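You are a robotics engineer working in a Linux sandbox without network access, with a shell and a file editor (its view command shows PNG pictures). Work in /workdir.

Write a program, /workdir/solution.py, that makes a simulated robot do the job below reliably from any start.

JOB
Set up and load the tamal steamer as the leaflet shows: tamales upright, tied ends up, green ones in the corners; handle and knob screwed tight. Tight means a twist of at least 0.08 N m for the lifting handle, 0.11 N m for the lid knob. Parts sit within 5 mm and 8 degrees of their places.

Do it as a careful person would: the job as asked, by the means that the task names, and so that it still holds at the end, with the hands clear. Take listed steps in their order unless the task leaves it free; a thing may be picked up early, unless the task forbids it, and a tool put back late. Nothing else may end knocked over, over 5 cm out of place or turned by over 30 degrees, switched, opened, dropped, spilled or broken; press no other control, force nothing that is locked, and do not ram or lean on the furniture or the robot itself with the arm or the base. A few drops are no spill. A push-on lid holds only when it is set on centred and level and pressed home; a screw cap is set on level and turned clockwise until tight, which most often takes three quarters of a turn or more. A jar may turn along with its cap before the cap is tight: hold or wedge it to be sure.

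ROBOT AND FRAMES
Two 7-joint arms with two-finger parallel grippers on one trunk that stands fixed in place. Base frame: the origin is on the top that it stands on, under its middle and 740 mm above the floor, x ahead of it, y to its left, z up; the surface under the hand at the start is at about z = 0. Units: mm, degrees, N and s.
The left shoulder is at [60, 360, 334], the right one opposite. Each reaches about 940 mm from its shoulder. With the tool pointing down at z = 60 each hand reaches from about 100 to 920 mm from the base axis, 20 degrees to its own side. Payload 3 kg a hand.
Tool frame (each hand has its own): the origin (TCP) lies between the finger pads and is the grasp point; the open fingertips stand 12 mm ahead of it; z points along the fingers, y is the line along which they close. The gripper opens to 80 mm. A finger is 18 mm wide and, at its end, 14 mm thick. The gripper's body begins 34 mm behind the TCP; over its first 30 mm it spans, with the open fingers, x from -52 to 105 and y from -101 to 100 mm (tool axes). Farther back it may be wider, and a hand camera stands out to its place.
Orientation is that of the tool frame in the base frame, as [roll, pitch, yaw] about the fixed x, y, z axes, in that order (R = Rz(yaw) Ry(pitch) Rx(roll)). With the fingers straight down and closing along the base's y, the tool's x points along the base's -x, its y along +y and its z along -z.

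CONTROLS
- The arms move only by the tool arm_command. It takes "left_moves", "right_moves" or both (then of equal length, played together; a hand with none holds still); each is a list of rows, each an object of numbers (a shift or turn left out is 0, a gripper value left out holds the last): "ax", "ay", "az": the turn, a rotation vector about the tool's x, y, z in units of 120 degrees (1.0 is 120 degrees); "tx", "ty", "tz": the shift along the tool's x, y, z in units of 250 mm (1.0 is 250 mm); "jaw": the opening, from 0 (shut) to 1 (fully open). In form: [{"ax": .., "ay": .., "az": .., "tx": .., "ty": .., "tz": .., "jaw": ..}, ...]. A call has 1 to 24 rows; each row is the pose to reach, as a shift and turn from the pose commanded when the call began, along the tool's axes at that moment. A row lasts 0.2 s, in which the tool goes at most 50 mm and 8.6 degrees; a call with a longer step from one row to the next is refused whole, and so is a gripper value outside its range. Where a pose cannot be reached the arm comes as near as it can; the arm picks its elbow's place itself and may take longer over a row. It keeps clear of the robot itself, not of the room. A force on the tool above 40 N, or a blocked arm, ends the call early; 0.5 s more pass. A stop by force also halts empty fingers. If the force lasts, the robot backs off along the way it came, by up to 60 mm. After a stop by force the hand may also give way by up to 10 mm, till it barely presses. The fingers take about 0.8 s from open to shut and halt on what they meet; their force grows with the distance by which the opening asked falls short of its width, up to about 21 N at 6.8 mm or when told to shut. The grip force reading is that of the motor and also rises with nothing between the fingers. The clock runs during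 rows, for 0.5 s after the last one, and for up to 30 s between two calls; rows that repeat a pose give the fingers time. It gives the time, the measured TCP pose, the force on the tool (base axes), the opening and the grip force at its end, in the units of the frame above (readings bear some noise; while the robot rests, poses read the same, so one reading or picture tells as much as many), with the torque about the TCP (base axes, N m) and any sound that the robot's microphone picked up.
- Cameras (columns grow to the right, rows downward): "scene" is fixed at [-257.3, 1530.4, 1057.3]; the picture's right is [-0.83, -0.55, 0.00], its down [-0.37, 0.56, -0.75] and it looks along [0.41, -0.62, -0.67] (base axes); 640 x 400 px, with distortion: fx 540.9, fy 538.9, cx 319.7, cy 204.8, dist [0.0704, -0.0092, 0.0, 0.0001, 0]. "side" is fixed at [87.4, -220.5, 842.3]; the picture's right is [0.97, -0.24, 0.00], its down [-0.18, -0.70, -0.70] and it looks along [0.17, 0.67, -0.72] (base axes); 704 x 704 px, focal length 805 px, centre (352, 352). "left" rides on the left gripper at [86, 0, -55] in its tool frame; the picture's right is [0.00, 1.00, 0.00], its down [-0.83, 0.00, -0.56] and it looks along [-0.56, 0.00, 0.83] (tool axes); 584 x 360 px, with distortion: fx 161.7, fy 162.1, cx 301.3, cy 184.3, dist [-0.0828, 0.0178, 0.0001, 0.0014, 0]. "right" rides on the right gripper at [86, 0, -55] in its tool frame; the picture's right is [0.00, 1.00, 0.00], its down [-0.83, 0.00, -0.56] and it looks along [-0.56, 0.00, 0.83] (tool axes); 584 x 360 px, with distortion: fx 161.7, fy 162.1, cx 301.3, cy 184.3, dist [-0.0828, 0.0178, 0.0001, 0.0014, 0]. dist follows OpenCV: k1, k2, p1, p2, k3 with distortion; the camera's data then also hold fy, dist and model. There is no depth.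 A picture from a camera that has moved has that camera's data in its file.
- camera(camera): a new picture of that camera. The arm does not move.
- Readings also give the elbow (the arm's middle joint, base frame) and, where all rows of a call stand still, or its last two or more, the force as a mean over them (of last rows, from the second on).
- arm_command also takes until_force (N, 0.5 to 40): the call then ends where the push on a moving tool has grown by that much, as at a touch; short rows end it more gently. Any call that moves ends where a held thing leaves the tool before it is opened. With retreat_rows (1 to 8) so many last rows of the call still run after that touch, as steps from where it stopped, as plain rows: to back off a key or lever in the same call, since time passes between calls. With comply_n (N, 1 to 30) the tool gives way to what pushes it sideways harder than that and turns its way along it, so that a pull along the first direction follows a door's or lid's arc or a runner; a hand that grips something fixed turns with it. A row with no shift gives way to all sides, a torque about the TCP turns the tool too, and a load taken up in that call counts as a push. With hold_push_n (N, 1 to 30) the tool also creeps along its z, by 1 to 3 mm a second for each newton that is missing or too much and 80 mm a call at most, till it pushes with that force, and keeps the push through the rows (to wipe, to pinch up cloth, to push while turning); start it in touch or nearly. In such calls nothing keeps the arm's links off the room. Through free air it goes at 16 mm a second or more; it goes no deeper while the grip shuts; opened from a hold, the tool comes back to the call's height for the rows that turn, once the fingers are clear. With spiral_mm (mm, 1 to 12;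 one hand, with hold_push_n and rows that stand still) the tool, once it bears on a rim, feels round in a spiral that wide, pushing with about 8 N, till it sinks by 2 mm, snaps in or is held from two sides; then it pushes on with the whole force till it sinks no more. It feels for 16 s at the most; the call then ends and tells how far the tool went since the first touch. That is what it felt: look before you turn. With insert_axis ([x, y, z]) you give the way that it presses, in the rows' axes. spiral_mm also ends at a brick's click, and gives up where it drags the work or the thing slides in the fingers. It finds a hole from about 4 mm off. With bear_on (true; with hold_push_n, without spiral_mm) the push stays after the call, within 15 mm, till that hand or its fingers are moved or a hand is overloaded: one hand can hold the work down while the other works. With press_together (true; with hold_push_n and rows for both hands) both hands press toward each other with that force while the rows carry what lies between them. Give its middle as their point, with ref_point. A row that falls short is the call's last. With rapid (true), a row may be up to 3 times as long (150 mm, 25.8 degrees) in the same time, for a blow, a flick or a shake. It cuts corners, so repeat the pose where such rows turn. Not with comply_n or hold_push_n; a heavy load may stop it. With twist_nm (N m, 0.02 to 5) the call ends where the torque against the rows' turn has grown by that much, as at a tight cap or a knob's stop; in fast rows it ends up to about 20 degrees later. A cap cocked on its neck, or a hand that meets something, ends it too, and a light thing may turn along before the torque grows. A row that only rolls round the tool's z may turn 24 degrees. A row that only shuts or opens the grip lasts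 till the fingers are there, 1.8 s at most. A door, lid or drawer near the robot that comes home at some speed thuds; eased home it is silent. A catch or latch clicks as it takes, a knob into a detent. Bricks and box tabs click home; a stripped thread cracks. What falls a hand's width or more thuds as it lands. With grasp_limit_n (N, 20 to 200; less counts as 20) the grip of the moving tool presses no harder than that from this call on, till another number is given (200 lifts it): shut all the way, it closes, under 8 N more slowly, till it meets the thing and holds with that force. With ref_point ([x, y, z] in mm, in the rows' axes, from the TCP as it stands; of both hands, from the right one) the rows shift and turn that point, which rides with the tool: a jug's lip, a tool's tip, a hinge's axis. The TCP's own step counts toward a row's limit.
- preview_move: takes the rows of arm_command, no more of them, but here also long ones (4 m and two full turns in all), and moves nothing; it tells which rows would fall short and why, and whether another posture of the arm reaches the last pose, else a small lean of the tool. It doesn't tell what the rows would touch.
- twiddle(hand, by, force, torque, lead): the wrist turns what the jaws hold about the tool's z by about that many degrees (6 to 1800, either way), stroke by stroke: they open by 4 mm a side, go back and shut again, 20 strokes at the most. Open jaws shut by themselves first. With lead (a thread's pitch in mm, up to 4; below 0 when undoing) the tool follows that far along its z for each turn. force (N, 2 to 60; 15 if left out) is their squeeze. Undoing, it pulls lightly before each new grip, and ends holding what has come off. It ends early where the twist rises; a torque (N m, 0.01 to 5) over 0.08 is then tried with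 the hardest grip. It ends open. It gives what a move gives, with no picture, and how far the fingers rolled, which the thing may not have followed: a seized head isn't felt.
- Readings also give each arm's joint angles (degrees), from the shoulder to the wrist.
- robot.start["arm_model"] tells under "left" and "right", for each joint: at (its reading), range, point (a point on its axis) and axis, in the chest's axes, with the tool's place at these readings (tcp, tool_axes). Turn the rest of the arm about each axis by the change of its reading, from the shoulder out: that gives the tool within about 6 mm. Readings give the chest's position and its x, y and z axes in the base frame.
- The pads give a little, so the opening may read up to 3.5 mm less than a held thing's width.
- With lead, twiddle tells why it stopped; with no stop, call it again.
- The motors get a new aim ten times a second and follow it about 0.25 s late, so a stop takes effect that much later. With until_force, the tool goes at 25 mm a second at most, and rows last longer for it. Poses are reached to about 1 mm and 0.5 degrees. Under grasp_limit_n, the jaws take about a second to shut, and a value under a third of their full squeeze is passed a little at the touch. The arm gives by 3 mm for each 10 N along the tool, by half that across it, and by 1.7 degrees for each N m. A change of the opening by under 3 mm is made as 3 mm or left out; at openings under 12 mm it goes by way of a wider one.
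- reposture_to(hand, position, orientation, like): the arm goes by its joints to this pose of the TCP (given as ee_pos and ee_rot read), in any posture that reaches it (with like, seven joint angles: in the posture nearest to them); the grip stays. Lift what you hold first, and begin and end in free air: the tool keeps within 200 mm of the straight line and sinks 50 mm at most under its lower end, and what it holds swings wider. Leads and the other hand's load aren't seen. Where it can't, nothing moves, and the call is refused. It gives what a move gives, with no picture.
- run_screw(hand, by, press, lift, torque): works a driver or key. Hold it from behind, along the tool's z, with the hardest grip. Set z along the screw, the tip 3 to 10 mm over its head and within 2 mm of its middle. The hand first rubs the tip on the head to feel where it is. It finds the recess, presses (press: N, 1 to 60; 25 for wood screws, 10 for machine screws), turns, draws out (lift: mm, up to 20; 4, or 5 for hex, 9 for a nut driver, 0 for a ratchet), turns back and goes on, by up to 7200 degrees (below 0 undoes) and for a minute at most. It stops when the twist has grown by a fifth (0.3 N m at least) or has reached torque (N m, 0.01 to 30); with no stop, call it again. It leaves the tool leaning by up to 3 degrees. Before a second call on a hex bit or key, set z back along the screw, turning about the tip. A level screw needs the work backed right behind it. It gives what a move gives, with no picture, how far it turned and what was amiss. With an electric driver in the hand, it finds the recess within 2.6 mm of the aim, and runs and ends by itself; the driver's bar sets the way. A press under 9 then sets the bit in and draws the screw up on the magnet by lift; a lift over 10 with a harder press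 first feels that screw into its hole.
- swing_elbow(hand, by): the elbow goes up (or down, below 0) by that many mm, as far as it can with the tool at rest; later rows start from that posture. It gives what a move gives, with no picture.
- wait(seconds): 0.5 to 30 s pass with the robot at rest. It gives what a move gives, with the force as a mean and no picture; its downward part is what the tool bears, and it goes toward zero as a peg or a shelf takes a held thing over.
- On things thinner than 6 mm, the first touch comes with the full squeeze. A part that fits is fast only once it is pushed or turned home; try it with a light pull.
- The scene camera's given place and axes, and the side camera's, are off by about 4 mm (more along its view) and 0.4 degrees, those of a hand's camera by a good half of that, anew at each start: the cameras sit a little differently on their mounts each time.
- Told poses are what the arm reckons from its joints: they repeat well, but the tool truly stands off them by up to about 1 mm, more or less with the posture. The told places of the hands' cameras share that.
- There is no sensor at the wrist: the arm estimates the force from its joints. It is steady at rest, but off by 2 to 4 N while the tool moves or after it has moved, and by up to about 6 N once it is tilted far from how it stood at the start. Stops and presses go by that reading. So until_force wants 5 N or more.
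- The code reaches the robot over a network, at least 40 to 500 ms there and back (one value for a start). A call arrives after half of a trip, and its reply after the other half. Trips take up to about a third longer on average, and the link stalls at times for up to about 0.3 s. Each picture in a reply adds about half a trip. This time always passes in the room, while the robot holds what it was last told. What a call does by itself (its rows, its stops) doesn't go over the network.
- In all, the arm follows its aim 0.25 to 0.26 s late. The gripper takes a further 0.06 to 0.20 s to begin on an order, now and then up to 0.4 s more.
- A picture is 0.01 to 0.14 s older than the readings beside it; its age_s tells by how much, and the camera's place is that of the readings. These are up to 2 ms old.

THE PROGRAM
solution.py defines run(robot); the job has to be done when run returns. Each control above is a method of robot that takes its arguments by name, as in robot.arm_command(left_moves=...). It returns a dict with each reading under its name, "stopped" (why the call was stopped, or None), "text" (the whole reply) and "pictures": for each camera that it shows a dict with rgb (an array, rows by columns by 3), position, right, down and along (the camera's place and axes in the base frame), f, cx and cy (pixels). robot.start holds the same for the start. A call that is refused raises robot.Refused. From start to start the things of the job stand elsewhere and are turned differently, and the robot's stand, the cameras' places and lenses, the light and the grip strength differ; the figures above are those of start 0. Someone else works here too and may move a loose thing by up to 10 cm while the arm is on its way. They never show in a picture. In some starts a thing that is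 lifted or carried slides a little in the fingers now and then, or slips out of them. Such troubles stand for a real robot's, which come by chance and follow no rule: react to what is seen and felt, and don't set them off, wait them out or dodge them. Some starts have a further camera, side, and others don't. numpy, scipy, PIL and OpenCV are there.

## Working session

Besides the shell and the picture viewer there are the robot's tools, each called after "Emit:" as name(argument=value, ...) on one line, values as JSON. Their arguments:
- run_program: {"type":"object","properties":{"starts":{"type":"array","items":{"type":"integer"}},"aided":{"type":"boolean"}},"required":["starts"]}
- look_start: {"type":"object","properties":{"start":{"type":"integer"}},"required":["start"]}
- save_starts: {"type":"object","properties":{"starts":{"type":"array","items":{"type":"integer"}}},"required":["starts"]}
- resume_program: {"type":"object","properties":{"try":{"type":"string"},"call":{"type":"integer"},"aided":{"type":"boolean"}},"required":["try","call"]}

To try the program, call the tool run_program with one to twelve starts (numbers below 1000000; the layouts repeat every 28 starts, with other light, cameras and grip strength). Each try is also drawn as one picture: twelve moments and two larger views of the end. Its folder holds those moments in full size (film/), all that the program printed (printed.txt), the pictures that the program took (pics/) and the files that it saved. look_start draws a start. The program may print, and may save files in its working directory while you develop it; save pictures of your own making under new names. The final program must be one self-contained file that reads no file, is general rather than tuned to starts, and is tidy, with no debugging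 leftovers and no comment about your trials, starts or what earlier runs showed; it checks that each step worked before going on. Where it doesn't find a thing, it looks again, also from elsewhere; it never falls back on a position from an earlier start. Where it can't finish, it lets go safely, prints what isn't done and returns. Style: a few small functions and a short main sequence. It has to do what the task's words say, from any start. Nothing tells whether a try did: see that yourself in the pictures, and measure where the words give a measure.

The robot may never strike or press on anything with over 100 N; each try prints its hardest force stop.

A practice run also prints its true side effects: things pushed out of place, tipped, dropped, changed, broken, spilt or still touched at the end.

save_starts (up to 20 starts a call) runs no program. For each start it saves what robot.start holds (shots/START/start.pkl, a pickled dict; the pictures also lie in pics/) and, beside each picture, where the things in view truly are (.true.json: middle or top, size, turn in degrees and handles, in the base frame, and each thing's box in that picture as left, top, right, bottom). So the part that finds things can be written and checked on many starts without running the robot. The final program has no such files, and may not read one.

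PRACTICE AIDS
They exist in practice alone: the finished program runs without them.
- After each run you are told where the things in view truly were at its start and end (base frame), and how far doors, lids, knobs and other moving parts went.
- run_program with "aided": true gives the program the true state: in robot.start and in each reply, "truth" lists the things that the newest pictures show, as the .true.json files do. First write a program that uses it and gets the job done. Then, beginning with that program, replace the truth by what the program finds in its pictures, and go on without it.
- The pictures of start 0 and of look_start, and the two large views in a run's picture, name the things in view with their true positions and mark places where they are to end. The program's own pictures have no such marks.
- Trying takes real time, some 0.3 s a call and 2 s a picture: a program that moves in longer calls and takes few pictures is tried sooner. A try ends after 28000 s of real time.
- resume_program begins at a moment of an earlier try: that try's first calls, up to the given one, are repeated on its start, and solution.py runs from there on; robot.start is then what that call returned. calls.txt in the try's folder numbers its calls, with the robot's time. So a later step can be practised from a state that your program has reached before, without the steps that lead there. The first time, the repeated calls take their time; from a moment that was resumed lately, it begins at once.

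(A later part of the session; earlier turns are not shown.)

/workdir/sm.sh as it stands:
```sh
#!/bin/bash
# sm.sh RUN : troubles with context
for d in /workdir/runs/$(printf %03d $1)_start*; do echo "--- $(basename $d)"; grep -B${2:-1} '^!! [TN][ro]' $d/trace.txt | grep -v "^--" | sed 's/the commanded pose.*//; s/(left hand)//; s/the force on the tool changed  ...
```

Emit:
run_program(starts=[148,149,150,151,152,153,154,155,156,157,158,159])

```text
start 148: the program ran to its end; ended at 1448 s after 838 calls; force stops 0; side effects: none; picture: runs/083_start148/film.png
truly, at the start (base frame, mm): tamal steamer pot middle [369.0, 535.0, 49.0], turned -85.0 degrees; steaming rack middle [259.0, 922.0, 25.0], turned -102.0 degrees; silver divider middle [340.0, 734.0, 33.0], turned 0.0 degrees; red divider middle [340.0, 802.0, 33.0], turned 0.0 degrees; silver divider middle [340.0, 700.0, 33.0], turned 0.0 degrees; red divider middle [340.0, 768.0, 33.0], turned 0.0 degrees; banana-leaf tamal middle [384.0, 357.0, 28.0], turned -83.0 degrees; banana-leaf tamal middle [395.0, 292.0, 28.0], turned -78.0 degrees; banana-leaf tamal middle [408.0, 220.0, 28.0], turned -81.0 degrees; banana-leaf tamal middle [419.0, 156.0, 28.0], turned -76.0 degrees; corn-husk tamal middle [250.0, 338.0, 28.0], turned -77.0 degrees; corn-husk tamal middle [263.0, 265.0, 28.0], turned -82.0 degrees; corn-husk tamal middle [275.0, 199.0, 28.0], turned -79.0 degrees; corn-husk tamal middle [287.0, 126.0, 28.0], turned -84.0 degrees; domed steamer lid middle [519.0, 949.0, 34.0], turned -102.0 degrees; lifting handle middle [195.0, 780.0, 39.0], turned -90.0 degrees
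truly, at the end (base frame, mm): tamal steamer pot middle [372.0, 534.0, 49.0], turned -86.0 degrees; steaming rack middle [372.0, 534.0, 29.0], turned -173.0 degrees; silver divider middle [349.0, 531.0, 51.0], turned 94.0 degrees; red divider middle [371.0, 556.0, 51.0], turned 4.0 degrees; silver divider middle [396.0, 535.0, 51.0], turned 94.0 degrees; red divider middle [374.0, 510.0, 51.0], turned -176.0 degrees; banana-leaf tamal middle [329.0, 482.0, 73.0], turned -86.0 degrees; banana-leaf tamal middle [422.0, 489.0, 73.0], turned -86.0 degrees; banana-leaf tamal middle [413.0, 578.0, 73.0], turned -86.0 degrees; banana-leaf tamal middle [323.0, 574.0, 73.0], turned -86.0 degrees; corn-husk tamal middle [420.0, 536.0, 73.0], turned -86.0 degrees; corn-husk tamal middle [377.0, 483.0, 73.0], turned 4.0 degrees; corn-husk tamal middle [369.0, 579.0, 73.0], turned 4.0 degrees; corn-husk tamal middle [325.0, 529.0, 73.0], turned -85.0 degrees; domed steamer lid middle [373.0, 534.0, 124.0], turned -121.0 degrees; lifting handle middle [372.0, 534.0, 81.0], turned -131.0 degrees
Trouble with a red divider: it slipped out of the fingers.
Trouble with a green tamal: it slipped out of the fingers.
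Trouble with a green tamal: it slipped out of the fingers.
The steamer is set up and loaded.

start 149: the program ran to its end; ended at 1434 s after 720 calls; force stops 0; side effects: none; picture: runs/083_start149/film.png
truly, at the start (base frame, mm): tamal steamer pot middle [369.0, 575.0, 49.0], turned -92.0 degrees; steaming rack middle [238.0, 915.0, 25.0], turned -103.0 degrees; silver divider middle [340.0, 734.0, 33.0], turned 0.0 degrees; red divider middle [340.0, 802.0, 33.0], turned 0.0 degrees; silver divider middle [340.0, 700.0, 33.0], turned 0.0 degrees; red divider middle [340.0, 768.0, 33.0], turned 0.0 degrees; banana-leaf tamal middle [361.0, 372.0, 28.0], turned -103.0 degrees; banana-leaf tamal middle [350.0, 307.0, 28.0], turned -98.0 degrees; banana-leaf tamal middle [338.0, 235.0, 28.0], turned -101.0 degrees; banana-leaf tamal middle [327.0, 171.0, 28.0], turned -96.0 degrees; corn-husk tamal middle [229.0, 399.0, 28.0], turned -97.0 degrees; corn-husk tamal middle [217.0, 326.0, 28.0], turned -102.0 degrees; corn-husk tamal middle [205.0, 260.0, 28.0], turned -99.0 degrees; corn-husk tamal middle [193.0, 187.0, 28.0], turned -104.0 degrees; domed steamer lid middle [473.0, 976.0, 34.0], turned -92.0 degrees; lifting handle middle [195.0, 780.0, 39.0], turned -90.0 degrees
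truly, at the end (base frame, mm): tamal steamer pot middle [370.0, 576.0, 49.0], turned -93.0 degrees; steaming rack middle [370.0, 577.0, 29.0], turned -148.0 degrees; silver divider middle [346.0, 578.0, 51.0], turned 87.0 degrees; red divider middle [371.0, 600.0, 51.0], turned -3.0 degrees; silver divider middle [393.0, 575.0, 51.0], turned -93.0 degrees; red divider middle [369.0, 553.0, 51.0], turned -3.0 degrees; banana-leaf tamal middle [412.0, 528.0, 73.0], turned -93.0 degrees; banana-leaf tamal middle [322.0, 533.0, 73.0], turned -93.0 degrees; banana-leaf tamal middle [418.0, 619.0, 73.0], turned -93.0 degrees; banana-leaf tamal middle [327.0, 623.0, 73.0], turned -92.0 degrees; corn-husk tamal middle [418.0, 574.0, 73.0], turned -93.0 degrees; corn-husk tamal middle [366.0, 530.0, 73.0], turned -3.0 degrees; corn-husk tamal middle [371.0, 624.0, 73.0], turned -3.0 degrees; corn-husk tamal middle [322.0, 579.0, 73.0], turned -93.0 degrees; domed steamer lid middle [370.0, 577.0, 124.0], turned -122.0 degrees; lifting handle middle [370.0, 577.0, 81.0], turned -99.0 degrees
Trouble with a green tamal: it slipped out of the fingers.
Trouble with a corn tamal: it slipped out of the fingers.
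The steamer is set up and loaded.

start 150: the program ran to its end; ended at 1338 s after 767 calls; force stops 2, the hardest at 40 N; side effects: none; picture: runs/083_start150/film.png
truly, at the start (base frame, mm): tamal steamer pot middle [310.0, 559.0, 49.0], turned -92.0 degrees; steaming rack middle [218.0, 961.0, 25.0], turned -59.0 degrees; silver divider middle [340.0, 734.0, 33.0], turned 0.0 degrees; red divider middle [340.0, 802.0, 33.0], turned 0.0 degrees; silver divider middle [340.0, 700.0, 33.0], turned 0.0 degrees; red divider middle [340.0, 768.0, 33.0], turned 0.0 degrees; banana-leaf tamal middle [347.0, 375.0, 28.0], turned -76.0 degrees; banana-leaf tamal middle [366.0, 312.0, 28.0], turned -71.0 degrees; banana-leaf tamal middle [387.0, 243.0, 28.0], turned -74.0 degrees; banana-leaf tamal middle [405.0, 180.0, 28.0], turned -69.0 degrees; corn-husk tamal middle [216.0, 341.0, 28.0], turned -70.0 degrees; corn-husk tamal middle [237.0, 270.0, 28.0], turned -75.0 degrees; corn-husk tamal middle [257.0, 206.0, 28.0], turned -72.0 degrees; corn-husk tamal middle [278.0, 134.0, 28.0], turned -77.0 degrees; domed steamer lid middle [553.0, 850.0, 34.0], turned -99.0 degrees; lifting handle middle [195.0, 780.0, 39.0], turned -90.0 degrees
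truly, at the end (base frame, mm): tamal steamer pot middle [313.0, 559.0, 49.0], turned -94.0 degrees; steaming rack middle [313.0, 559.0, 29.0], turned -101.0 degrees; silver divider middle [289.0, 560.0, 51.0], turned 86.0 degrees; red divider middle [314.0, 581.0, 51.0], turned -4.0 degrees; silver divider middle [336.0, 557.0, 51.0], turned 87.0 degrees; red divider middle [311.0, 535.0, 51.0], turned -3.0 degrees; banana-leaf tamal middle [355.0, 509.0, 73.0], turned -94.0 degrees; banana-leaf tamal middle [264.0, 514.0, 73.0], turned -94.0 degrees; banana-leaf tamal middle [360.0, 598.0, 73.0], turned -94.0 degrees; banana-leaf tamal middle [269.0, 604.0, 73.0], turned -93.0 degrees; corn-husk tamal middle [360.0, 555.0, 73.0], turned -94.0 degrees; corn-husk tamal middle [309.0, 509.0, 73.0], turned -3.0 degrees; corn-husk tamal middle [315.0, 604.0, 73.0], turned -4.0 degrees; corn-husk tamal middle [264.0, 561.0, 73.0], turned -94.0 degrees; domed steamer lid middle [314.0, 559.0, 124.0], turned -111.0 degrees; lifting handle middle [313.0, 559.0, 81.0], turned -97.0 degrees
Trouble with a corn tamal: it slipped out of the fingers.
The steamer is set up and loaded.

start 151: the program ran to its end; ended at 1149 s after 706 calls; force stops 0; side effects: none; picture: runs/083_start151/film.png
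truly, at the start (base frame, mm): tamal steamer pot middle [351.0, 567.0, 49.0], turned -87.0 degrees; steaming rack middle [228.0, 933.0, 25.0], turned -109.0 degrees; silver divider middle [340.0, 734.0, 33.0], turned 0.0 degrees; red divider middle [340.0, 802.0, 33.0], turned 0.0 degrees; silver divider middle [340.0, 700.0, 33.0], turned 0.0 degrees; red divider middle [340.0, 768.0, 33.0], turned 0.0 degrees; banana-leaf tamal middle [404.0, 348.0, 28.0], turned -90.0 degrees; banana-leaf tamal middle [408.0, 282.0, 28.0], turned -85.0 degrees; banana-leaf tamal middle [412.0, 209.0, 28.0], turned -88.0 degrees; banana-leaf tamal middle [416.0, 144.0, 28.0], turned -83.0 degrees; corn-husk tamal middle [269.0, 345.0, 28.0], turned -84.0 degrees; corn-husk tamal middle [273.0, 271.0, 28.0], turned -89.0 degrees; corn-husk tamal middle [277.0, 204.0, 28.0], turned -86.0 degrees; corn-husk tamal middle [281.0, 129.0, 28.0], turned -91.0 degrees; domed steamer lid middle [572.0, 861.0, 34.0], turned -91.0 degrees; lifting handle middle [195.0, 780.0, 39.0], turned -90.0 degrees
truly, at the end (base frame, mm): tamal steamer pot middle [353.0, 568.0, 49.0], turned -87.0 degrees; steaming rack middle [353.0, 568.0, 29.0], turned -152.0 degrees; silver divider middle [330.0, 567.0, 51.0], turned 93.0 degrees; red divider middle [352.0, 592.0, 51.0], turned 2.0 degrees; silver divider middle [377.0, 569.0, 51.0], turned -87.0 degrees; red divider middle [354.0, 545.0, 51.0], turned 3.0 degrees; banana-leaf tamal middle [400.0, 523.0, 73.0], turned -88.0 degrees; banana-leaf tamal middle [310.0, 519.0, 73.0], turned -87.0 degrees; banana-leaf tamal middle [397.0, 614.0, 73.0], turned -88.0 degrees; banana-leaf tamal middle [307.0, 611.0, 73.0], turned -87.0 degrees;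 corn-husk tamal middle [401.0, 569.0, 73.0], turned -88.0 degrees; corn-husk tamal middle [356.0, 519.0, 73.0], turned 2.0 degrees; corn-husk tamal middle [351.0, 616.0, 73.0], turned 2.0 degrees; corn-husk tamal middle [305.0, 565.0, 73.0], turned -87.0 degrees; domed steamer lid middle [354.0, 569.0, 124.0], turned -104.0 degrees; lifting handle middle [353.0, 568.0, 81.0], turned -100.0 degrees
Trouble with a corn tamal: the grip missed.
The steamer is set up and loaded.

start 152: the program ran to its end; ended at 1328 s after 811 calls; force stops 0; side effects: none; picture: runs/083_start152/film.png
truly, at the start (base frame, mm): tamal steamer pot middle [363.0, 572.0, 49.0], turned -90.0 degrees; steaming rack middle [182.0, 940.0, 25.0], turned -95.0 degrees; silver divider middle [340.0, 734.0, 33.0], turned 0.0 degrees; red divider middle [340.0, 802.0, 33.0], turned 0.0 degrees; silver divider middle [340.0, 700.0, 33.0], turned 0.0 degrees; red divider middle [340.0, 768.0, 33.0], turned 0.0 degrees; banana-leaf tamal middle [422.0, 347.0, 28.0], turned -109.0 degrees; banana-leaf tamal middle [404.0, 284.0, 28.0], turned -104.0 degrees; banana-leaf tamal middle [384.0, 215.0, 28.0], turned -107.0 degrees; banana-leaf tamal middle [365.0, 151.0, 28.0], turned -102.0 degrees; corn-husk tamal middle [294.0, 390.0, 28.0], turned -103.0 degrees; corn-husk tamal middle [273.0, 318.0, 28.0], turned -108.0 degrees; corn-husk tamal middle [254.0, 254.0, 28.0], turned -105.0 degrees; corn-husk tamal middle [234.0, 182.0, 28.0], turned -110.0 degrees; domed steamer lid middle [578.0, 899.0, 34.0], turned -120.0 degrees; lifting handle middle [195.0, 780.0, 39.0], turned -90.0 degrees
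truly, at the end (base frame, mm): tamal steamer pot middle [363.0, 570.0, 49.0], turned -90.0 degrees; steaming rack middle [363.0, 570.0, 29.0], turned -134.0 degrees; silver divider middle [340.0, 571.0, 51.0], turned 90.0 degrees; red divider middle [364.0, 594.0, 51.0], turned 0.0 degrees; silver divider middle [387.0, 571.0, 51.0], turned -90.0 degrees; red divider middle [364.0, 547.0, 51.0], turned 0.0 degrees; banana-leaf tamal middle [408.0, 523.0, 73.0], turned -90.0 degrees; banana-leaf tamal middle [317.0, 524.0, 73.0], turned -90.0 degrees; banana-leaf tamal middle [412.0, 616.0, 73.0], turned 90.0 degrees; banana-leaf tamal middle [317.0, 616.0, 73.0], turned -91.0 degrees; corn-husk tamal middle [410.0, 570.0, 73.0], turned -90.0 degrees; corn-husk tamal middle [362.0, 521.0, 73.0], turned 0.0 degrees; corn-husk tamal middle [365.0, 617.0, 73.0], turned -1.0 degrees; corn-husk tamal middle [314.0, 570.0, 73.0], turned -90.0 degrees; domed steamer lid middle [364.0, 570.0, 124.0], turned -120.0 degrees; lifting handle middle [363.0, 570.0, 81.0], turned -97.0 degrees
Trouble with a green tamal: it slipped out of the fingers.
Trouble with a green tamal: it slipped out of the fingers.
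Trouble with a corn tamal: it slipped out of the fingers.
The steamer is set up and loaded.

start 153: the program ran to its end; ended at 2240 s after 1308 calls; force stops 0; side effects: none; picture: runs/083_start153/film.png
truly, at the start (base frame, mm): tamal steamer pot middle [299.0, 569.0, 49.0], turned -91.0 degrees; steaming rack middle [129.0, 919.0, 25.0], turned -81.0 degrees; silver divider middle [340.0, 734.0, 33.0], turned 0.0 degrees; red divider middle [340.0, 802.0, 33.0], turned 0.0 degrees; silver divider middle [340.0, 700.0, 33.0], turned 0.0 degrees; red divider middle [340.0, 768.0, 33.0], turned 0.0 degrees; banana-leaf tamal middle [367.0, 365.0, 28.0], turned -102.0 degrees; banana-leaf tamal middle [357.0, 300.0, 28.0], turned -97.0 degrees; banana-leaf tamal middle [346.0, 228.0, 28.0], turned -100.0 degrees; banana-leaf tamal middle [336.0, 163.0, 28.0], turned -95.0 degrees; corn-husk tamal middle [235.0, 391.0, 28.0], turned -96.0 degrees; corn-husk tamal middle [223.0, 317.0, 28.0], turned -101.0 degrees; corn-husk tamal middle [213.0, 251.0, 28.0], turned -98.0 degrees; corn-husk tamal middle [201.0, 177.0, 28.0], turned -103.0 degrees; domed steamer lid middle [561.0, 933.0, 34.0], turned -64.0 degrees; lifting handle middle [195.0, 780.0, 39.0], turned -90.0 degrees
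truly, at the end (base frame, mm): tamal steamer pot middle [300.0, 569.0, 49.0], turned -93.0 degrees; steaming rack middle [299.0, 569.0, 29.0], turned -126.0 degrees; silver divider middle [277.0, 571.0, 51.0], turned 87.0 degrees; red divider middle [301.0, 594.0, 51.0], turned -3.0 degrees; silver divider middle [323.0, 569.0, 51.0], turned -93.0 degrees; red divider middle [299.0, 547.0, 51.0], turned -3.0 degrees; banana-leaf tamal middle [343.0, 523.0, 73.0], turned -93.0 degrees; banana-leaf tamal middle [252.0, 525.0, 73.0], turned -93.0 degrees; banana-leaf tamal middle [348.0, 612.0, 73.0], turned -93.0 degrees; banana-leaf tamal middle [257.0, 617.0, 73.0], turned -92.0 degrees; corn-husk tamal middle [349.0, 568.0, 73.0], turned -93.0 degrees; corn-husk tamal middle [298.0, 522.0, 73.0], turned -3.0 degrees; corn-husk tamal middle [303.0, 617.0, 73.0], turned -3.0 degrees; corn-husk tamal middle [252.0, 573.0, 73.0], turned -93.0 degrees; domed steamer lid middle [299.0, 570.0, 124.0], turned -80.0 degrees; lifting handle middle [299.0, 569.0, 81.0], turned -94.0 degrees
Trouble with a silver divider: it slipped out of the fingers.
Trouble with what fell: the hand met something on its way.
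Trouble with a red divider: it slipped out of the fingers.
Trouble with a corn tamal: it slipped out of the fingers.
Trouble with the lid: it slipped out of the fingers.
Trouble with the lid: it slipped out of the fingers.
Trouble with the lid: it is nowhere to be seen.
The steamer is set up and loaded.

start 154: the program ran to its end; ended at 1272 s after 726 calls; force stops 2, the hardest at 40 N; side effects: none; picture: runs/083_start154/film.png
truly, at the start (base frame, mm): tamal steamer pot middle [307.0, 540.0, 49.0], turned -89.0 degrees; steaming rack middle [187.0, 937.0, 25.0], turned -74.0 degrees; silver divider middle [340.0, 734.0, 33.0], turned 0.0 degrees; red divider middle [340.0, 802.0, 33.0], turned 0.0 degrees; silver divider middle [340.0, 700.0, 33.0], turned 0.0 degrees; red divider middle [340.0, 768.0, 33.0], turned 0.0 degrees; banana-leaf tamal middle [394.0, 359.0, 28.0], turned -92.0 degrees; banana-leaf tamal middle [395.0, 294.0, 28.0], turned -87.0 degrees; banana-leaf tamal middle [395.0, 221.0, 28.0], turned -90.0 degrees; banana-leaf tamal middle [396.0, 155.0, 28.0], turned -85.0 degrees; corn-husk tamal middle [259.0, 363.0, 28.0], turned -86.0 degrees; corn-husk tamal middle [260.0, 289.0, 28.0], turned -91.0 degrees; corn-husk tamal middle [260.0, 221.0, 28.0], turned -88.0 degrees; corn-husk tamal middle [261.0, 147.0, 28.0], turned -93.0 degrees; domed steamer lid middle [475.0, 940.0, 34.0], turned -92.0 degrees; lifting handle middle [195.0, 780.0, 39.0], turned -90.0 degrees
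truly, at the end (base frame, mm): tamal steamer pot middle [310.0, 539.0, 49.0], turned -90.0 degrees; steaming rack middle [311.0, 539.0, 29.0], turned -118.0 degrees; silver divider middle [287.0, 539.0, 51.0], turned 90.0 degrees; red divider middle [310.0, 563.0, 51.0], turned 0.0 degrees; silver divider middle [334.0, 539.0, 51.0], turned 90.0 degrees; red divider middle [310.0, 516.0, 51.0], turned 0.0 degrees; banana-leaf tamal middle [355.0, 494.0, 73.0], turned -90.0 degrees; banana-leaf tamal middle [265.0, 491.0, 73.0], turned -89.0 degrees; banana-leaf tamal middle [354.0, 582.0, 73.0], turned -90.0 degrees; banana-leaf tamal middle [264.0, 583.0, 73.0], turned -89.0 degrees; corn-husk tamal middle [358.0, 539.0, 73.0], turned -89.0 degrees; corn-husk tamal middle [311.0, 490.0, 73.0], turned 1.0 degrees; corn-husk tamal middle [310.0, 587.0, 73.0], turned 0.0 degrees; corn-husk tamal middle [261.0, 538.0, 73.0], turned -90.0 degrees; domed steamer lid middle [311.0, 539.0, 124.0], turned -112.0 degrees; lifting handle middle [311.0, 539.0, 81.0], turned -100.0 degrees
Trouble with the knob: the hand met something on its way.
Trouble with the knob: the hand met something on its way.
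The steamer is set up and loaded.

start 155: the program ran to its end; ended at 1121 s after 654 calls; force stops 0; side effects: none; picture: runs/083_start155/film.png
truly, at the start (base frame, mm): tamal steamer pot middle [352.0, 545.0, 49.0], turned -96.0 degrees; steaming rack middle [122.0, 912.0, 25.0], turned -63.0 degrees; silver divider middle [340.0, 734.0, 33.0], turned 0.0 degrees; red divider middle [340.0, 802.0, 33.0], turned 0.0 degrees; silver divider middle [340.0, 700.0, 33.0], turned 0.0 degrees; red divider middle [340.0, 768.0, 33.0], turned 0.0 degrees; banana-leaf tamal middle [354.0, 353.0, 28.0], turned -101.0 degrees; banana-leaf tamal middle [345.0, 288.0, 28.0], turned -96.0 degrees; banana-leaf tamal middle [335.0, 216.0, 28.0], turned -99.0 degrees; banana-leaf tamal middle [326.0, 151.0, 28.0], turned -94.0 degrees; corn-husk tamal middle [221.0, 376.0, 28.0], turned -95.0 degrees; corn-husk tamal middle [211.0, 303.0, 28.0], turned -100.0 degrees; corn-husk tamal middle [201.0, 236.0, 28.0], turned -97.0 degrees; corn-husk tamal middle [191.0, 162.0, 28.0], turned -102.0 degrees; domed steamer lid middle [454.0, 950.0, 34.0], turned -83.0 degrees; lifting handle middle [195.0, 780.0, 39.0], turned -90.0 degrees
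truly, at the end (base frame, mm): tamal steamer pot middle [353.0, 546.0, 49.0], turned -96.0 degrees; steaming rack middle [352.0, 546.0, 29.0], turned -106.0 degrees; silver divider middle [330.0, 549.0, 51.0], turned 84.0 degrees; red divider middle [356.0, 570.0, 51.0], turned -7.0 degrees; silver divider middle [376.0, 543.0, 51.0], turned 84.0 degrees; red divider middle [351.0, 522.0, 51.0], turned -7.0 degrees; banana-leaf tamal middle [391.0, 494.0, 73.0], turned -97.0 degrees; banana-leaf tamal middle [301.0, 506.0, 73.0], turned -96.0 degrees; banana-leaf tamal middle [403.0, 587.0, 73.0], turned -97.0 degrees; banana-leaf tamal middle [313.0, 595.0, 73.0], turned -97.0 degrees; corn-husk tamal middle [400.0, 542.0, 73.0], turned -97.0 degrees; corn-husk tamal middle [346.0, 498.0, 73.0], turned -5.0 degrees; corn-husk tamal middle [357.0, 593.0, 73.0], turned -7.0 degrees; corn-husk tamal middle [305.0, 553.0, 73.0], turned -97.0 degrees; domed steamer lid middle [353.0, 547.0, 124.0], turned -93.0 degrees; lifting handle middle [352.0, 546.0, 81.0], turned -102.0 degrees
The steamer is set up and loaded.

start 156: the program ran to its end; ended at 1148 s after 671 calls; force stops 0; side effects: none; picture: runs/083_start156/film.png
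truly, at the start (base frame, mm): tamal steamer pot middle [341.0, 548.0, 49.0], turned -85.0 degrees; steaming rack middle [209.0, 956.0, 25.0], turned -89.0 degrees; silver divider middle [340.0, 734.0, 33.0], turned 0.0 degrees; red divider middle [340.0, 802.0, 33.0], turned 0.0 degrees; silver divider middle [340.0, 700.0, 33.0], turned 0.0 degrees; red divider middle [340.0, 768.0, 33.0], turned 0.0 degrees; banana-leaf tamal middle [355.0, 368.0, 28.0], turned -81.0 degrees; banana-leaf tamal middle [368.0, 304.0, 28.0], turned -76.0 degrees; banana-leaf tamal middle [384.0, 233.0, 28.0], turned -79.0 degrees; banana-leaf tamal middle [397.0, 169.0, 28.0], turned -74.0 degrees; corn-husk tamal middle [222.0, 345.0, 28.0], turned -75.0 degrees; corn-husk tamal middle [237.0, 272.0, 28.0], turned -80.0 degrees; corn-husk tamal middle [251.0, 206.0, 28.0], turned -77.0 degrees; corn-husk tamal middle [267.0, 133.0, 28.0], turned -82.0 degrees; domed steamer lid middle [494.0, 956.0, 34.0], turned -108.0 degrees; lifting handle middle [195.0, 780.0, 39.0], turned -90.0 degrees
truly, at the end (base frame, mm): tamal steamer pot middle [342.0, 547.0, 49.0], turned -86.0 degrees; steaming rack middle [342.0, 545.0, 29.0], turned -127.0 degrees; silver divider middle [319.0, 544.0, 51.0], turned 95.0 degrees; red divider middle [340.0, 570.0, 51.0], turned 5.0 degrees; silver divider middle [366.0, 548.0, 51.0], turned 95.0 degrees; red divider middle [344.0, 522.0, 51.0], turned 5.0 degrees; banana-leaf tamal middle [390.0, 505.0, 73.0], turned -85.0 degrees; banana-leaf tamal middle [299.0, 497.0, 73.0], turned -86.0 degrees; banana-leaf tamal middle [381.0, 596.0, 73.0], turned -85.0 degrees; banana-leaf tamal middle [291.0, 586.0, 73.0], turned -85.0 degrees; corn-husk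 tamal middle [388.0, 551.0, 73.0], turned -86.0 degrees; corn-husk tamal middle [343.0, 497.0, 73.0], turned 4.0 degrees; corn-husk tamal middle [337.0, 593.0, 73.0], turned 4.0 degrees; corn-husk tamal middle [292.0, 544.0, 73.0], turned -85.0 degrees; domed steamer lid middle [343.0, 548.0, 124.0], turned -98.0 degrees; lifting handle middle [342.0, 545.0, 81.0], turned -97.0 degrees
The steamer is set up and loaded.

start 157: the program ran to its end; ended at 1275 s after 800 calls; force stops 0; side effects: none; picture: runs/083_start157/film.png
truly, at the start (base frame, mm): tamal steamer pot middle [338.0, 531.0, 49.0], turned -94.0 degrees; steaming rack middle [228.0, 933.0, 25.0], turned -108.0 degrees; silver divider middle [340.0, 734.0, 33.0], turned 0.0 degrees; red divider middle [340.0, 802.0, 33.0], turned 0.0 degrees; silver divider middle [340.0, 700.0, 33.0], turned 0.0 degrees; red divider middle [340.0, 768.0, 33.0], turned 0.0 degrees; banana-leaf tamal middle [406.0, 342.0, 28.0], turned -98.0 degrees; banana-leaf tamal middle [400.0, 277.0, 28.0], turned -93.0 degrees; banana-leaf tamal middle [394.0, 205.0, 28.0], turned -96.0 degrees; banana-leaf tamal middle [389.0, 139.0, 28.0], turned -91.0 degrees; corn-husk tamal middle [272.0, 359.0, 28.0], turned -92.0 degrees; corn-husk tamal middle [266.0, 285.0, 28.0], turned -97.0 degrees; corn-husk tamal middle [260.0, 218.0, 28.0], turned -94.0 degrees; corn-husk tamal middle [254.0, 144.0, 28.0], turned -99.0 degrees; domed steamer lid middle [473.0, 950.0, 34.0], turned -80.0 degrees; lifting handle middle [195.0, 780.0, 39.0], turned -90.0 degrees
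truly, at the end (base frame, mm): tamal steamer pot middle [341.0, 530.0, 49.0], turned -94.0 degrees; steaming rack middle [341.0, 530.0, 29.0], turned -161.0 degrees; silver divider middle [317.0, 532.0, 51.0], turned 86.0 degrees; red divider middle [343.0, 553.0, 51.0], turned -4.0 degrees; silver divider middle [364.0, 528.0, 51.0], turned 86.0 degrees; red divider middle [339.0, 506.0, 51.0], turned -4.0 degrees; banana-leaf tamal middle [382.0, 479.0, 73.0], turned -95.0 degrees; banana-leaf tamal middle [291.0, 487.0, 73.0], turned -94.0 degrees; banana-leaf tamal middle [389.0, 571.0, 73.0], turned -95.0 degrees; banana-leaf tamal middle [297.0, 575.0, 73.0], turned -93.0 degrees; corn-husk tamal middle [388.0, 525.0, 73.0], turned 86.0 degrees; corn-husk tamal middle [338.0, 482.0, 73.0], turned -5.0 degrees; corn-husk tamal middle [345.0, 576.0, 73.0], turned -5.0 degrees; corn-husk tamal middle [292.0, 533.0, 73.0], turned -93.0 degrees; domed steamer lid middle [341.0, 530.0, 124.0], turned -94.0 degrees; lifting handle middle [341.0, 530.0, 81.0], turned -112.0 degrees
Trouble with a corn tamal: it slipped out of the fingers.
Trouble with a corn tamal: it slipped out of the fingers.
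Trouble with the lid: it slipped out of the fingers.
Trouble with the lid: it slipped out of the fingers.
The steamer is set up and loaded.

start 158: the program ran to its end; ended at 1343 s after 758 calls; force stops 1, the hardest at 40 N; side effects: none; picture: runs/083_start158/film.png
truly, at the start (base frame, mm): tamal steamer pot middle [306.0, 556.0, 49.0], turned -82.0 degrees; steaming rack middle [208.0, 915.0, 25.0], turned -101.0 degrees; silver divider middle [340.0, 734.0, 33.0], turned 0.0 degrees; red divider middle [340.0, 802.0, 33.0], turned 0.0 degrees; silver divider middle [340.0, 700.0, 33.0], turned 0.0 degrees; red divider middle [340.0, 768.0, 33.0], turned 0.0 degrees; banana-leaf tamal middle [385.0, 368.0, 28.0], turned -97.0 degrees; banana-leaf tamal middle [380.0, 302.0, 28.0], turned -92.0 degrees; banana-leaf tamal middle [375.0, 230.0, 28.0], turned -95.0 degrees; banana-leaf tamal middle [371.0, 164.0, 28.0], turned -90.0 degrees; corn-husk tamal middle [251.0, 382.0, 28.0], turned -91.0 degrees; corn-husk tamal middle [246.0, 308.0, 28.0], turned -96.0 degrees; corn-husk tamal middle [241.0, 241.0, 28.0], turned -93.0 degrees; corn-husk tamal middle [235.0, 167.0, 28.0], turned -98.0 degrees; domed steamer lid middle [472.0, 936.0, 34.0], turned -94.0 degrees; lifting handle middle [195.0, 780.0, 39.0], turned -90.0 degrees
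truly, at the end (base frame, mm): tamal steamer pot middle [307.0, 557.0, 49.0], turned -83.0 degrees; steaming rack middle [307.0, 558.0, 29.0], turned -175.0 degrees; silver divider middle [284.0, 555.0, 51.0], turned 97.0 degrees; red divider middle [304.0, 581.0, 51.0], turned 7.0 degrees; silver divider middle [331.0, 560.0, 51.0], turned 97.0 degrees; red divider middle [311.0, 534.0, 51.0], turned 7.0 degrees; banana-leaf tamal middle [360.0, 515.0, 73.0], turned -83.0 degrees; banana-leaf tamal middle [269.0, 506.0, 73.0], turned -83.0 degrees; banana-leaf tamal middle [348.0, 606.0, 73.0], turned -83.0 degrees; banana-leaf tamal middle [257.0, 595.0, 73.0], turned -83.0 degrees; corn-husk tamal middle [356.0, 563.0, 73.0], turned -82.0 degrees; corn-husk tamal middle [316.0, 511.0, 73.0], turned 8.0 degrees; corn-husk tamal middle [302.0, 605.0, 73.0], turned 7.0 degrees; corn-husk tamal middle [260.0, 551.0, 73.0], turned -82.0 degrees; domed steamer lid middle [308.0, 557.0, 124.0], turned -90.0 degrees; lifting handle middle [307.0, 558.0, 81.0], turned -126.0 degrees
Trouble with a red divider: it slipped out of the fingers.
Trouble with a corn tamal: it slipped out of the fingers.
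The steamer is set up and loaded.

start 159: the program ran to its end; ended at 1164 s after 671 calls; force stops 0; side effects: none; picture: runs/083_start159/film.png
truly, at the start (base frame, mm): tamal steamer pot middle [298.0, 583.0, 49.0], turned -85.0 degrees; steaming rack middle [266.0, 979.0, 25.0], turned -94.0 degrees; silver divider middle [340.0, 784.0, 33.0], turned 0.0 degrees; red divider middle [340.0, 852.0, 33.0], turned 0.0 degrees; silver divider middle [340.0, 750.0, 33.0], turned 0.0 degrees; red divider middle [340.0, 818.0, 33.0], turned 0.0 degrees; banana-leaf tamal middle [400.0, 381.0, 28.0], turned -97.0 degrees; banana-leaf tamal middle [396.0, 315.0, 28.0], turned -92.0 degrees; banana-leaf tamal middle [391.0, 243.0, 28.0], turned -95.0 degrees; banana-leaf tamal middle [387.0, 177.0, 28.0], turned -90.0 degrees; corn-husk tamal middle [266.0, 394.0, 28.0], turned -91.0 degrees; corn-husk tamal middle [261.0, 320.0, 28.0], turned -96.0 degrees; corn-husk tamal middle [257.0, 253.0, 28.0], turned -93.0 degrees; corn-husk tamal middle [252.0, 179.0, 28.0], turned -98.0 degrees; domed steamer lid middle [478.0, 1006.0, 34.0], turned -101.0 degrees; lifting handle middle [195.0, 830.0, 39.0], turned -90.0 degrees
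truly, at the end (base frame, mm): tamal steamer pot middle [300.0, 583.0, 49.0], turned -85.0 degrees; steaming rack middle [301.0, 583.0, 29.0], turned -132.0 degrees; silver divider middle [277.0, 581.0, 51.0], turned 95.0 degrees; red divider middle [299.0, 606.0, 51.0], turned 5.0 degrees; silver divider middle [324.0, 585.0, 51.0], turned 95.0 degrees; red divider middle [303.0, 559.0, 51.0], turned 5.0 degrees; banana-leaf tamal middle [341.0, 632.0, 73.0], turned -86.0 degrees; banana-leaf tamal middle [250.0, 623.0, 73.0], turned -85.0 degrees; corn-husk tamal middle [296.0, 629.0, 73.0], turned 5.0 degrees; corn-husk tamal middle [252.0, 578.0, 73.0], turned -85.0 degrees; domed steamer lid middle [300.0, 583.0, 124.0], turned -107.0 degrees; lifting handle middle [301.0, 583.0, 81.0], turned -89.0 degrees; lid knob middle [300.0, 583.0, 162.0], turned 51.0 degrees; leaflet middle [608.0, 557.0, 133.0], turned -94.0 degrees; tamal board middle [333.0, 282.0, 7.0], turned -94.0 degrees
The steamer is set up and loaded.
```

```bash
cd /workdir; cp -r src src_083; wc -l src/*.py solution.py; cat build.py; ./sm.sh 83 2>&1 | head -100
```

```text
   226 src/arm.py
    67 src/dev.py
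   827 src/job.py
   577 src/see.py
  1699 solution.py
  3396 total
import sys,re
parts=[open(f'/workdir/src/{n}.py').read().strip('\n') for n in ('arm','see','job')]
text='\n\n\n'.join(parts)+'\n'
if sys.argv[1:2]==['final']:
    text=''.join(l for l in text.splitlines(True) if not l.strip().startswith('note('))
else:
    text+=open('/workdir/src/dev.py').read()+'\n'+'\n'.join(sys.argv[1:])+'\n'
open('/workdir/solution.py','w').write(text)
compile(text,'solution.py','exec');print(len(text.splitlines()),'lines')
--- 083_start148
314 l travel<seat n4 376.2,767.2,203.3 y-0 l-0 F 0.5,-1.2,-0.6 T 0.26 w 0.0 31.0 q -77,6,25,133,-3,42,-50 stopped in row 4 : the held thing left the tool; 
!! Trouble with a red divider: it slipped out of the fingers.
698 l take_upright_tamal<load_tamal n6 436.3,300.3,80.0 y12 l30 F 2.4,-0.8,-1.6 T -0.09 w 17.4 0.1 q 2,16,4,139,9,54,10 stopped in row 4 : the held thing left the tool; 
!! Trouble with a green tamal: it slipped out of the fingers.
738 l take_upright_tamal<load_tamal n6 436.9,299.7,87.1 y9 l30 F 0.8,0.0,-1.8 T -0.02 w 17.3 0.2 q 3,15,3,139,8,55,9 stopped in row 4 : the held thing left the tool; 
!! Trouble with a green tamal: it slipped out of the fingers.
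--- 083_start149
603 l stand_up<take_upright_tamal n12 425.5,248.9,118.2 y-28 l30 F 0.2,1.3,0.4 T 0.19 w 17.5 0.1 q -5,12,23,138,-11,61,-2 stopped in row 4 : the held thing left the tool; 
!! Trouble with a green tamal: it slipped out of the fingers.
1139 l load_tamal n4 523.1,100.2,141.1 y-90 l30 F -0.7,0.6,0.8 T -0.01 w 13.7 0.1 q 31,22,5,117,-29,62,-35 stopped in row 4 : the held thing left the tool; 
!! Trouble with a corn tamal: it slipped out of the fingers.
--- 083_start150
778 l stand_up<take_upright_tamal n15 398.0,166.0,117.6 y-30 l30 F -2.0,-0.5,0.1 T -0.1 w 16.1 0.0 q 10,13,20,136,-5,62,4 stopped in row 7 : the held thing left the tool; 
!! Trouble with a corn tamal: it slipped out of the fingers.
1184 l lower<feel_lid n5 310.9,559.0,169.9 y0 l0 F 1.5,0.4,1.3 T 0.17 w 6.3 0.1 q -22,-23,-19,169,-14,33,-29 s
1316 l twist_felt<stroke n2 313.0,558.4,169.2 y-58 l-0 F 0.6,0.6,-0.7 T 0.11 w 32.2 34.7 q -6,-26,-39,169,-28,
--- 083_start151
855 l jaws<pinch n1 311.4,349.4,30.8 y6 l30 F 1.0,0.4,-0.7 T 0.18 w 24.4 0.0 q -9,13,9,160,1,37,5
!! Trouble with a corn tamal: the grip missed.
--- 083_start152
368 l take_upright_tamal<load_tamal n6 406.1,141.9,98.2 y-12 l30 F -0.5,-1.1,-0.6 T -0.32 w 17.0 0.1 q -24,27,52,134,-14,60,28 stopped in row 5 : the held thing left the tool; 
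!! Trouble with a green tamal: it slipped out of the fingers.
509 l load_tamal n4 524.1,69.2,141.9 y-90 l30 F 0.3,-1.2,-0.6 T -0.22 w 17.7 0.0 q -3,35,46,110,-47,77,-22 stopped in row 4 : the held thing left the tool; 
!! Trouble with a green tamal: it slipped out of the fingers.
952 l stand_up<take_upright_tamal n10 474.3,128.9,118.1 y-73 l30 F 1.3,0.5,-1.1 T -0.05 w 12.7 0.1 q 11,22,25,124,-30,65,-17 heard: thud stopped in row 8 : the held thing left the tool; 
!! Trouble with a corn tamal: it slipped out of the fingers.
--- 083_start153
231 l travel<seat n4 374.8,700.6,168.7 y-0 l-0 F 0.5,-2.5,0.7 T -0.2 w 0.0 25.8 q -33,2,-14,144,1,34,-48 stopped in row 3 : the held thing left the tool; 
!! Trouble with a silver divider: it slipped out of the fingers.
292 l travel<lay_aside n7 451.0,694.4,70.7 y-19 l30 F -0.8,0.6,0.6 T 0.07 w 24.3 0.1 q -38,39,0,102,-8,78,-45 the left wrist leant on something, up to 15 N stopped in row 7 : the arm was blo
!! Trouble with what fell: the hand met something on its way.
600 l travel<seat n4 375.1,802.3,210.2 y0 l-0 F -0.1,-0.3,0.8 T -0.01 w 0.0 25.9 q -86,10,32,127,-8,45,-49 heard: thud stopped in row 4 : the held thing left the tool; 
!! Trouble with a red divider: it slipped out of the fingers.
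1076 l take_upright_tamal<load_tamal n6 264.6,310.3,83.7 y-11 l30 F 0.3,-0.4,1.4 T -0.08 w 15.6 0.1 q 5,-5,9,169,2,45,0 stopped in row 4 : the held thing left the tool; 
!! Trouble with a corn tamal: it slipped out of the fingers.
1280 l offer_lid<place_lid n4 559.7,934.2,209.8 y-0 l-0 F 0.6,-0.6,2.7 T -0.05 w 0.0 26.4 q -31,50,-29,66,23,69,-59 heard: thud stopped in row 4 : the held thing left the tool; 
!! Trouble with the lid: it slipped out of the fingers.
1312 l offer_lid<place_lid n4 585.8,902.0,162.4 y-0 l-0 F 0.6,-1.6,1.0 T -0.01 w 0.0 25.6 q -34,50,-18,70,16,63,-53 stopped in row 3 : the held thing left the tool; 
!! Trouble with the lid: it slipped out of the fingers.
   # stray [329.44, 470.47, 100.0, 13.89, 0.23, -89.58] 0.35 8
!! Trouble with the lid: it is nowhere to be seen.
--- 083_start154
1024 l travel<take n1 130.9,577.9,59.7 y92 l25 F 0.7,1.2,-0.8 T -0.06 w 52.6 0.1 q -32,1,-42,169,15,35,4 stopped in row 1 : the force on the tool passed its limit at 40 N (the readings are f
!! Trouble with the knob: the hand met something on its way.
1082 l travel<take n1 130.0,578.0,55.4 y92 l25 F -5.3,3.1,3.1 T 0.06 w 52.6 0.0 q -32,3,-41,169,18,34,2 stopped in row 1 : the force on the tool passed its limit at 40 N (the readings are fr
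!! Trouble with the knob: the hand met something on its way.
1024 l travel<take n1 130.9,577.9,59.7 y92 l25 F 0.7,1.2,-0.8 T -0.06 w 52.6 0.1 q -32,1,-42,169,15,35,4 stopp
1082 l travel<take n1 130.0,578.0,55.4 y92 l25 F -5.3,3.1,3.1 T 0.06 w 52.6 0.0 q -32,3,-41,169,18,34,2 stoppe
--- 083_start155
--- 083_start156
--- 083_start157
652 l load_tamal n4 524.9,62.1,148.9 y-90 l30 F 0.8,1.1,-0.9 T -0.07 w 13.1 0.0 q 32,26,8,110,-28,67,-34 stopped in row 4 : the held thing left the tool; 
!! Trouble with a corn tamal: it slipped out of the fingers.
895 l stand_up<take_upright_tamal n9 504.0,84.7,118.0 y-86 l30 F -0.4,1.1,-0.1 T -0.09 w 13.8 0.0 q 2,32,39,114,-43,72,-19 heard: thud stopped in row 9 : the held thing left the tool; 
!! Trouble with a corn tamal: it slipped out of the fingers.
1048 l offer_lid<place_lid n4 472.9,948.2,197.8 y0 l-0 F 1.7,-0.1,-0.8 T -0.19 w 0.0 21.7 q -27,44,-38,82,29,63,-70 stopped in row 4 : the held thing left the tool; 
!! Trouble with the lid: it slipped out of the fingers.
1079 l offer_lid<place_lid n4 472.0,943.8,210.4 y0 l0 F 1.2,0.2,-0.3 T -0.05 w 0.0 21.8 q -46,37,-12,84,8,60,-59 heard: thud stopped in row 4 : the held thing left the tool; 
!! Trouble with the lid: it slipped out of the fingers.
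--- 083_start158
361 l travel<seat n4 376.4,802.1,158.8 y0 l-0 F -1.7,0.6,-1.2 T -0.33 w 0.0 23.6 q -96,19,41,128,-19,39,-41 stopped in row 3 : the held thing left the tool; 
!! Trouble with a red divider: it slipped out of the fingers.
726 l take_upright_tamal<load_tamal n6 276.6,161.5,118.3 y-8 l30 F -1.6,0.0,-0.8 T -0.28 w 14.6 0.1 q 25,-2,11,157,17,54,14 stopped in row 6 : the held thing left the tool; 
!! Trouble with a corn tamal: it slipped out of the fingers.
1132 l lower<feel_lid n5 307.0,556.1,170.5 y-0 l-0 F -0.1,0.2,0.7 T -0.08 w 0.0 0.0 q -25,-24,-17,170,-12,33,-
--- 083_start159
```

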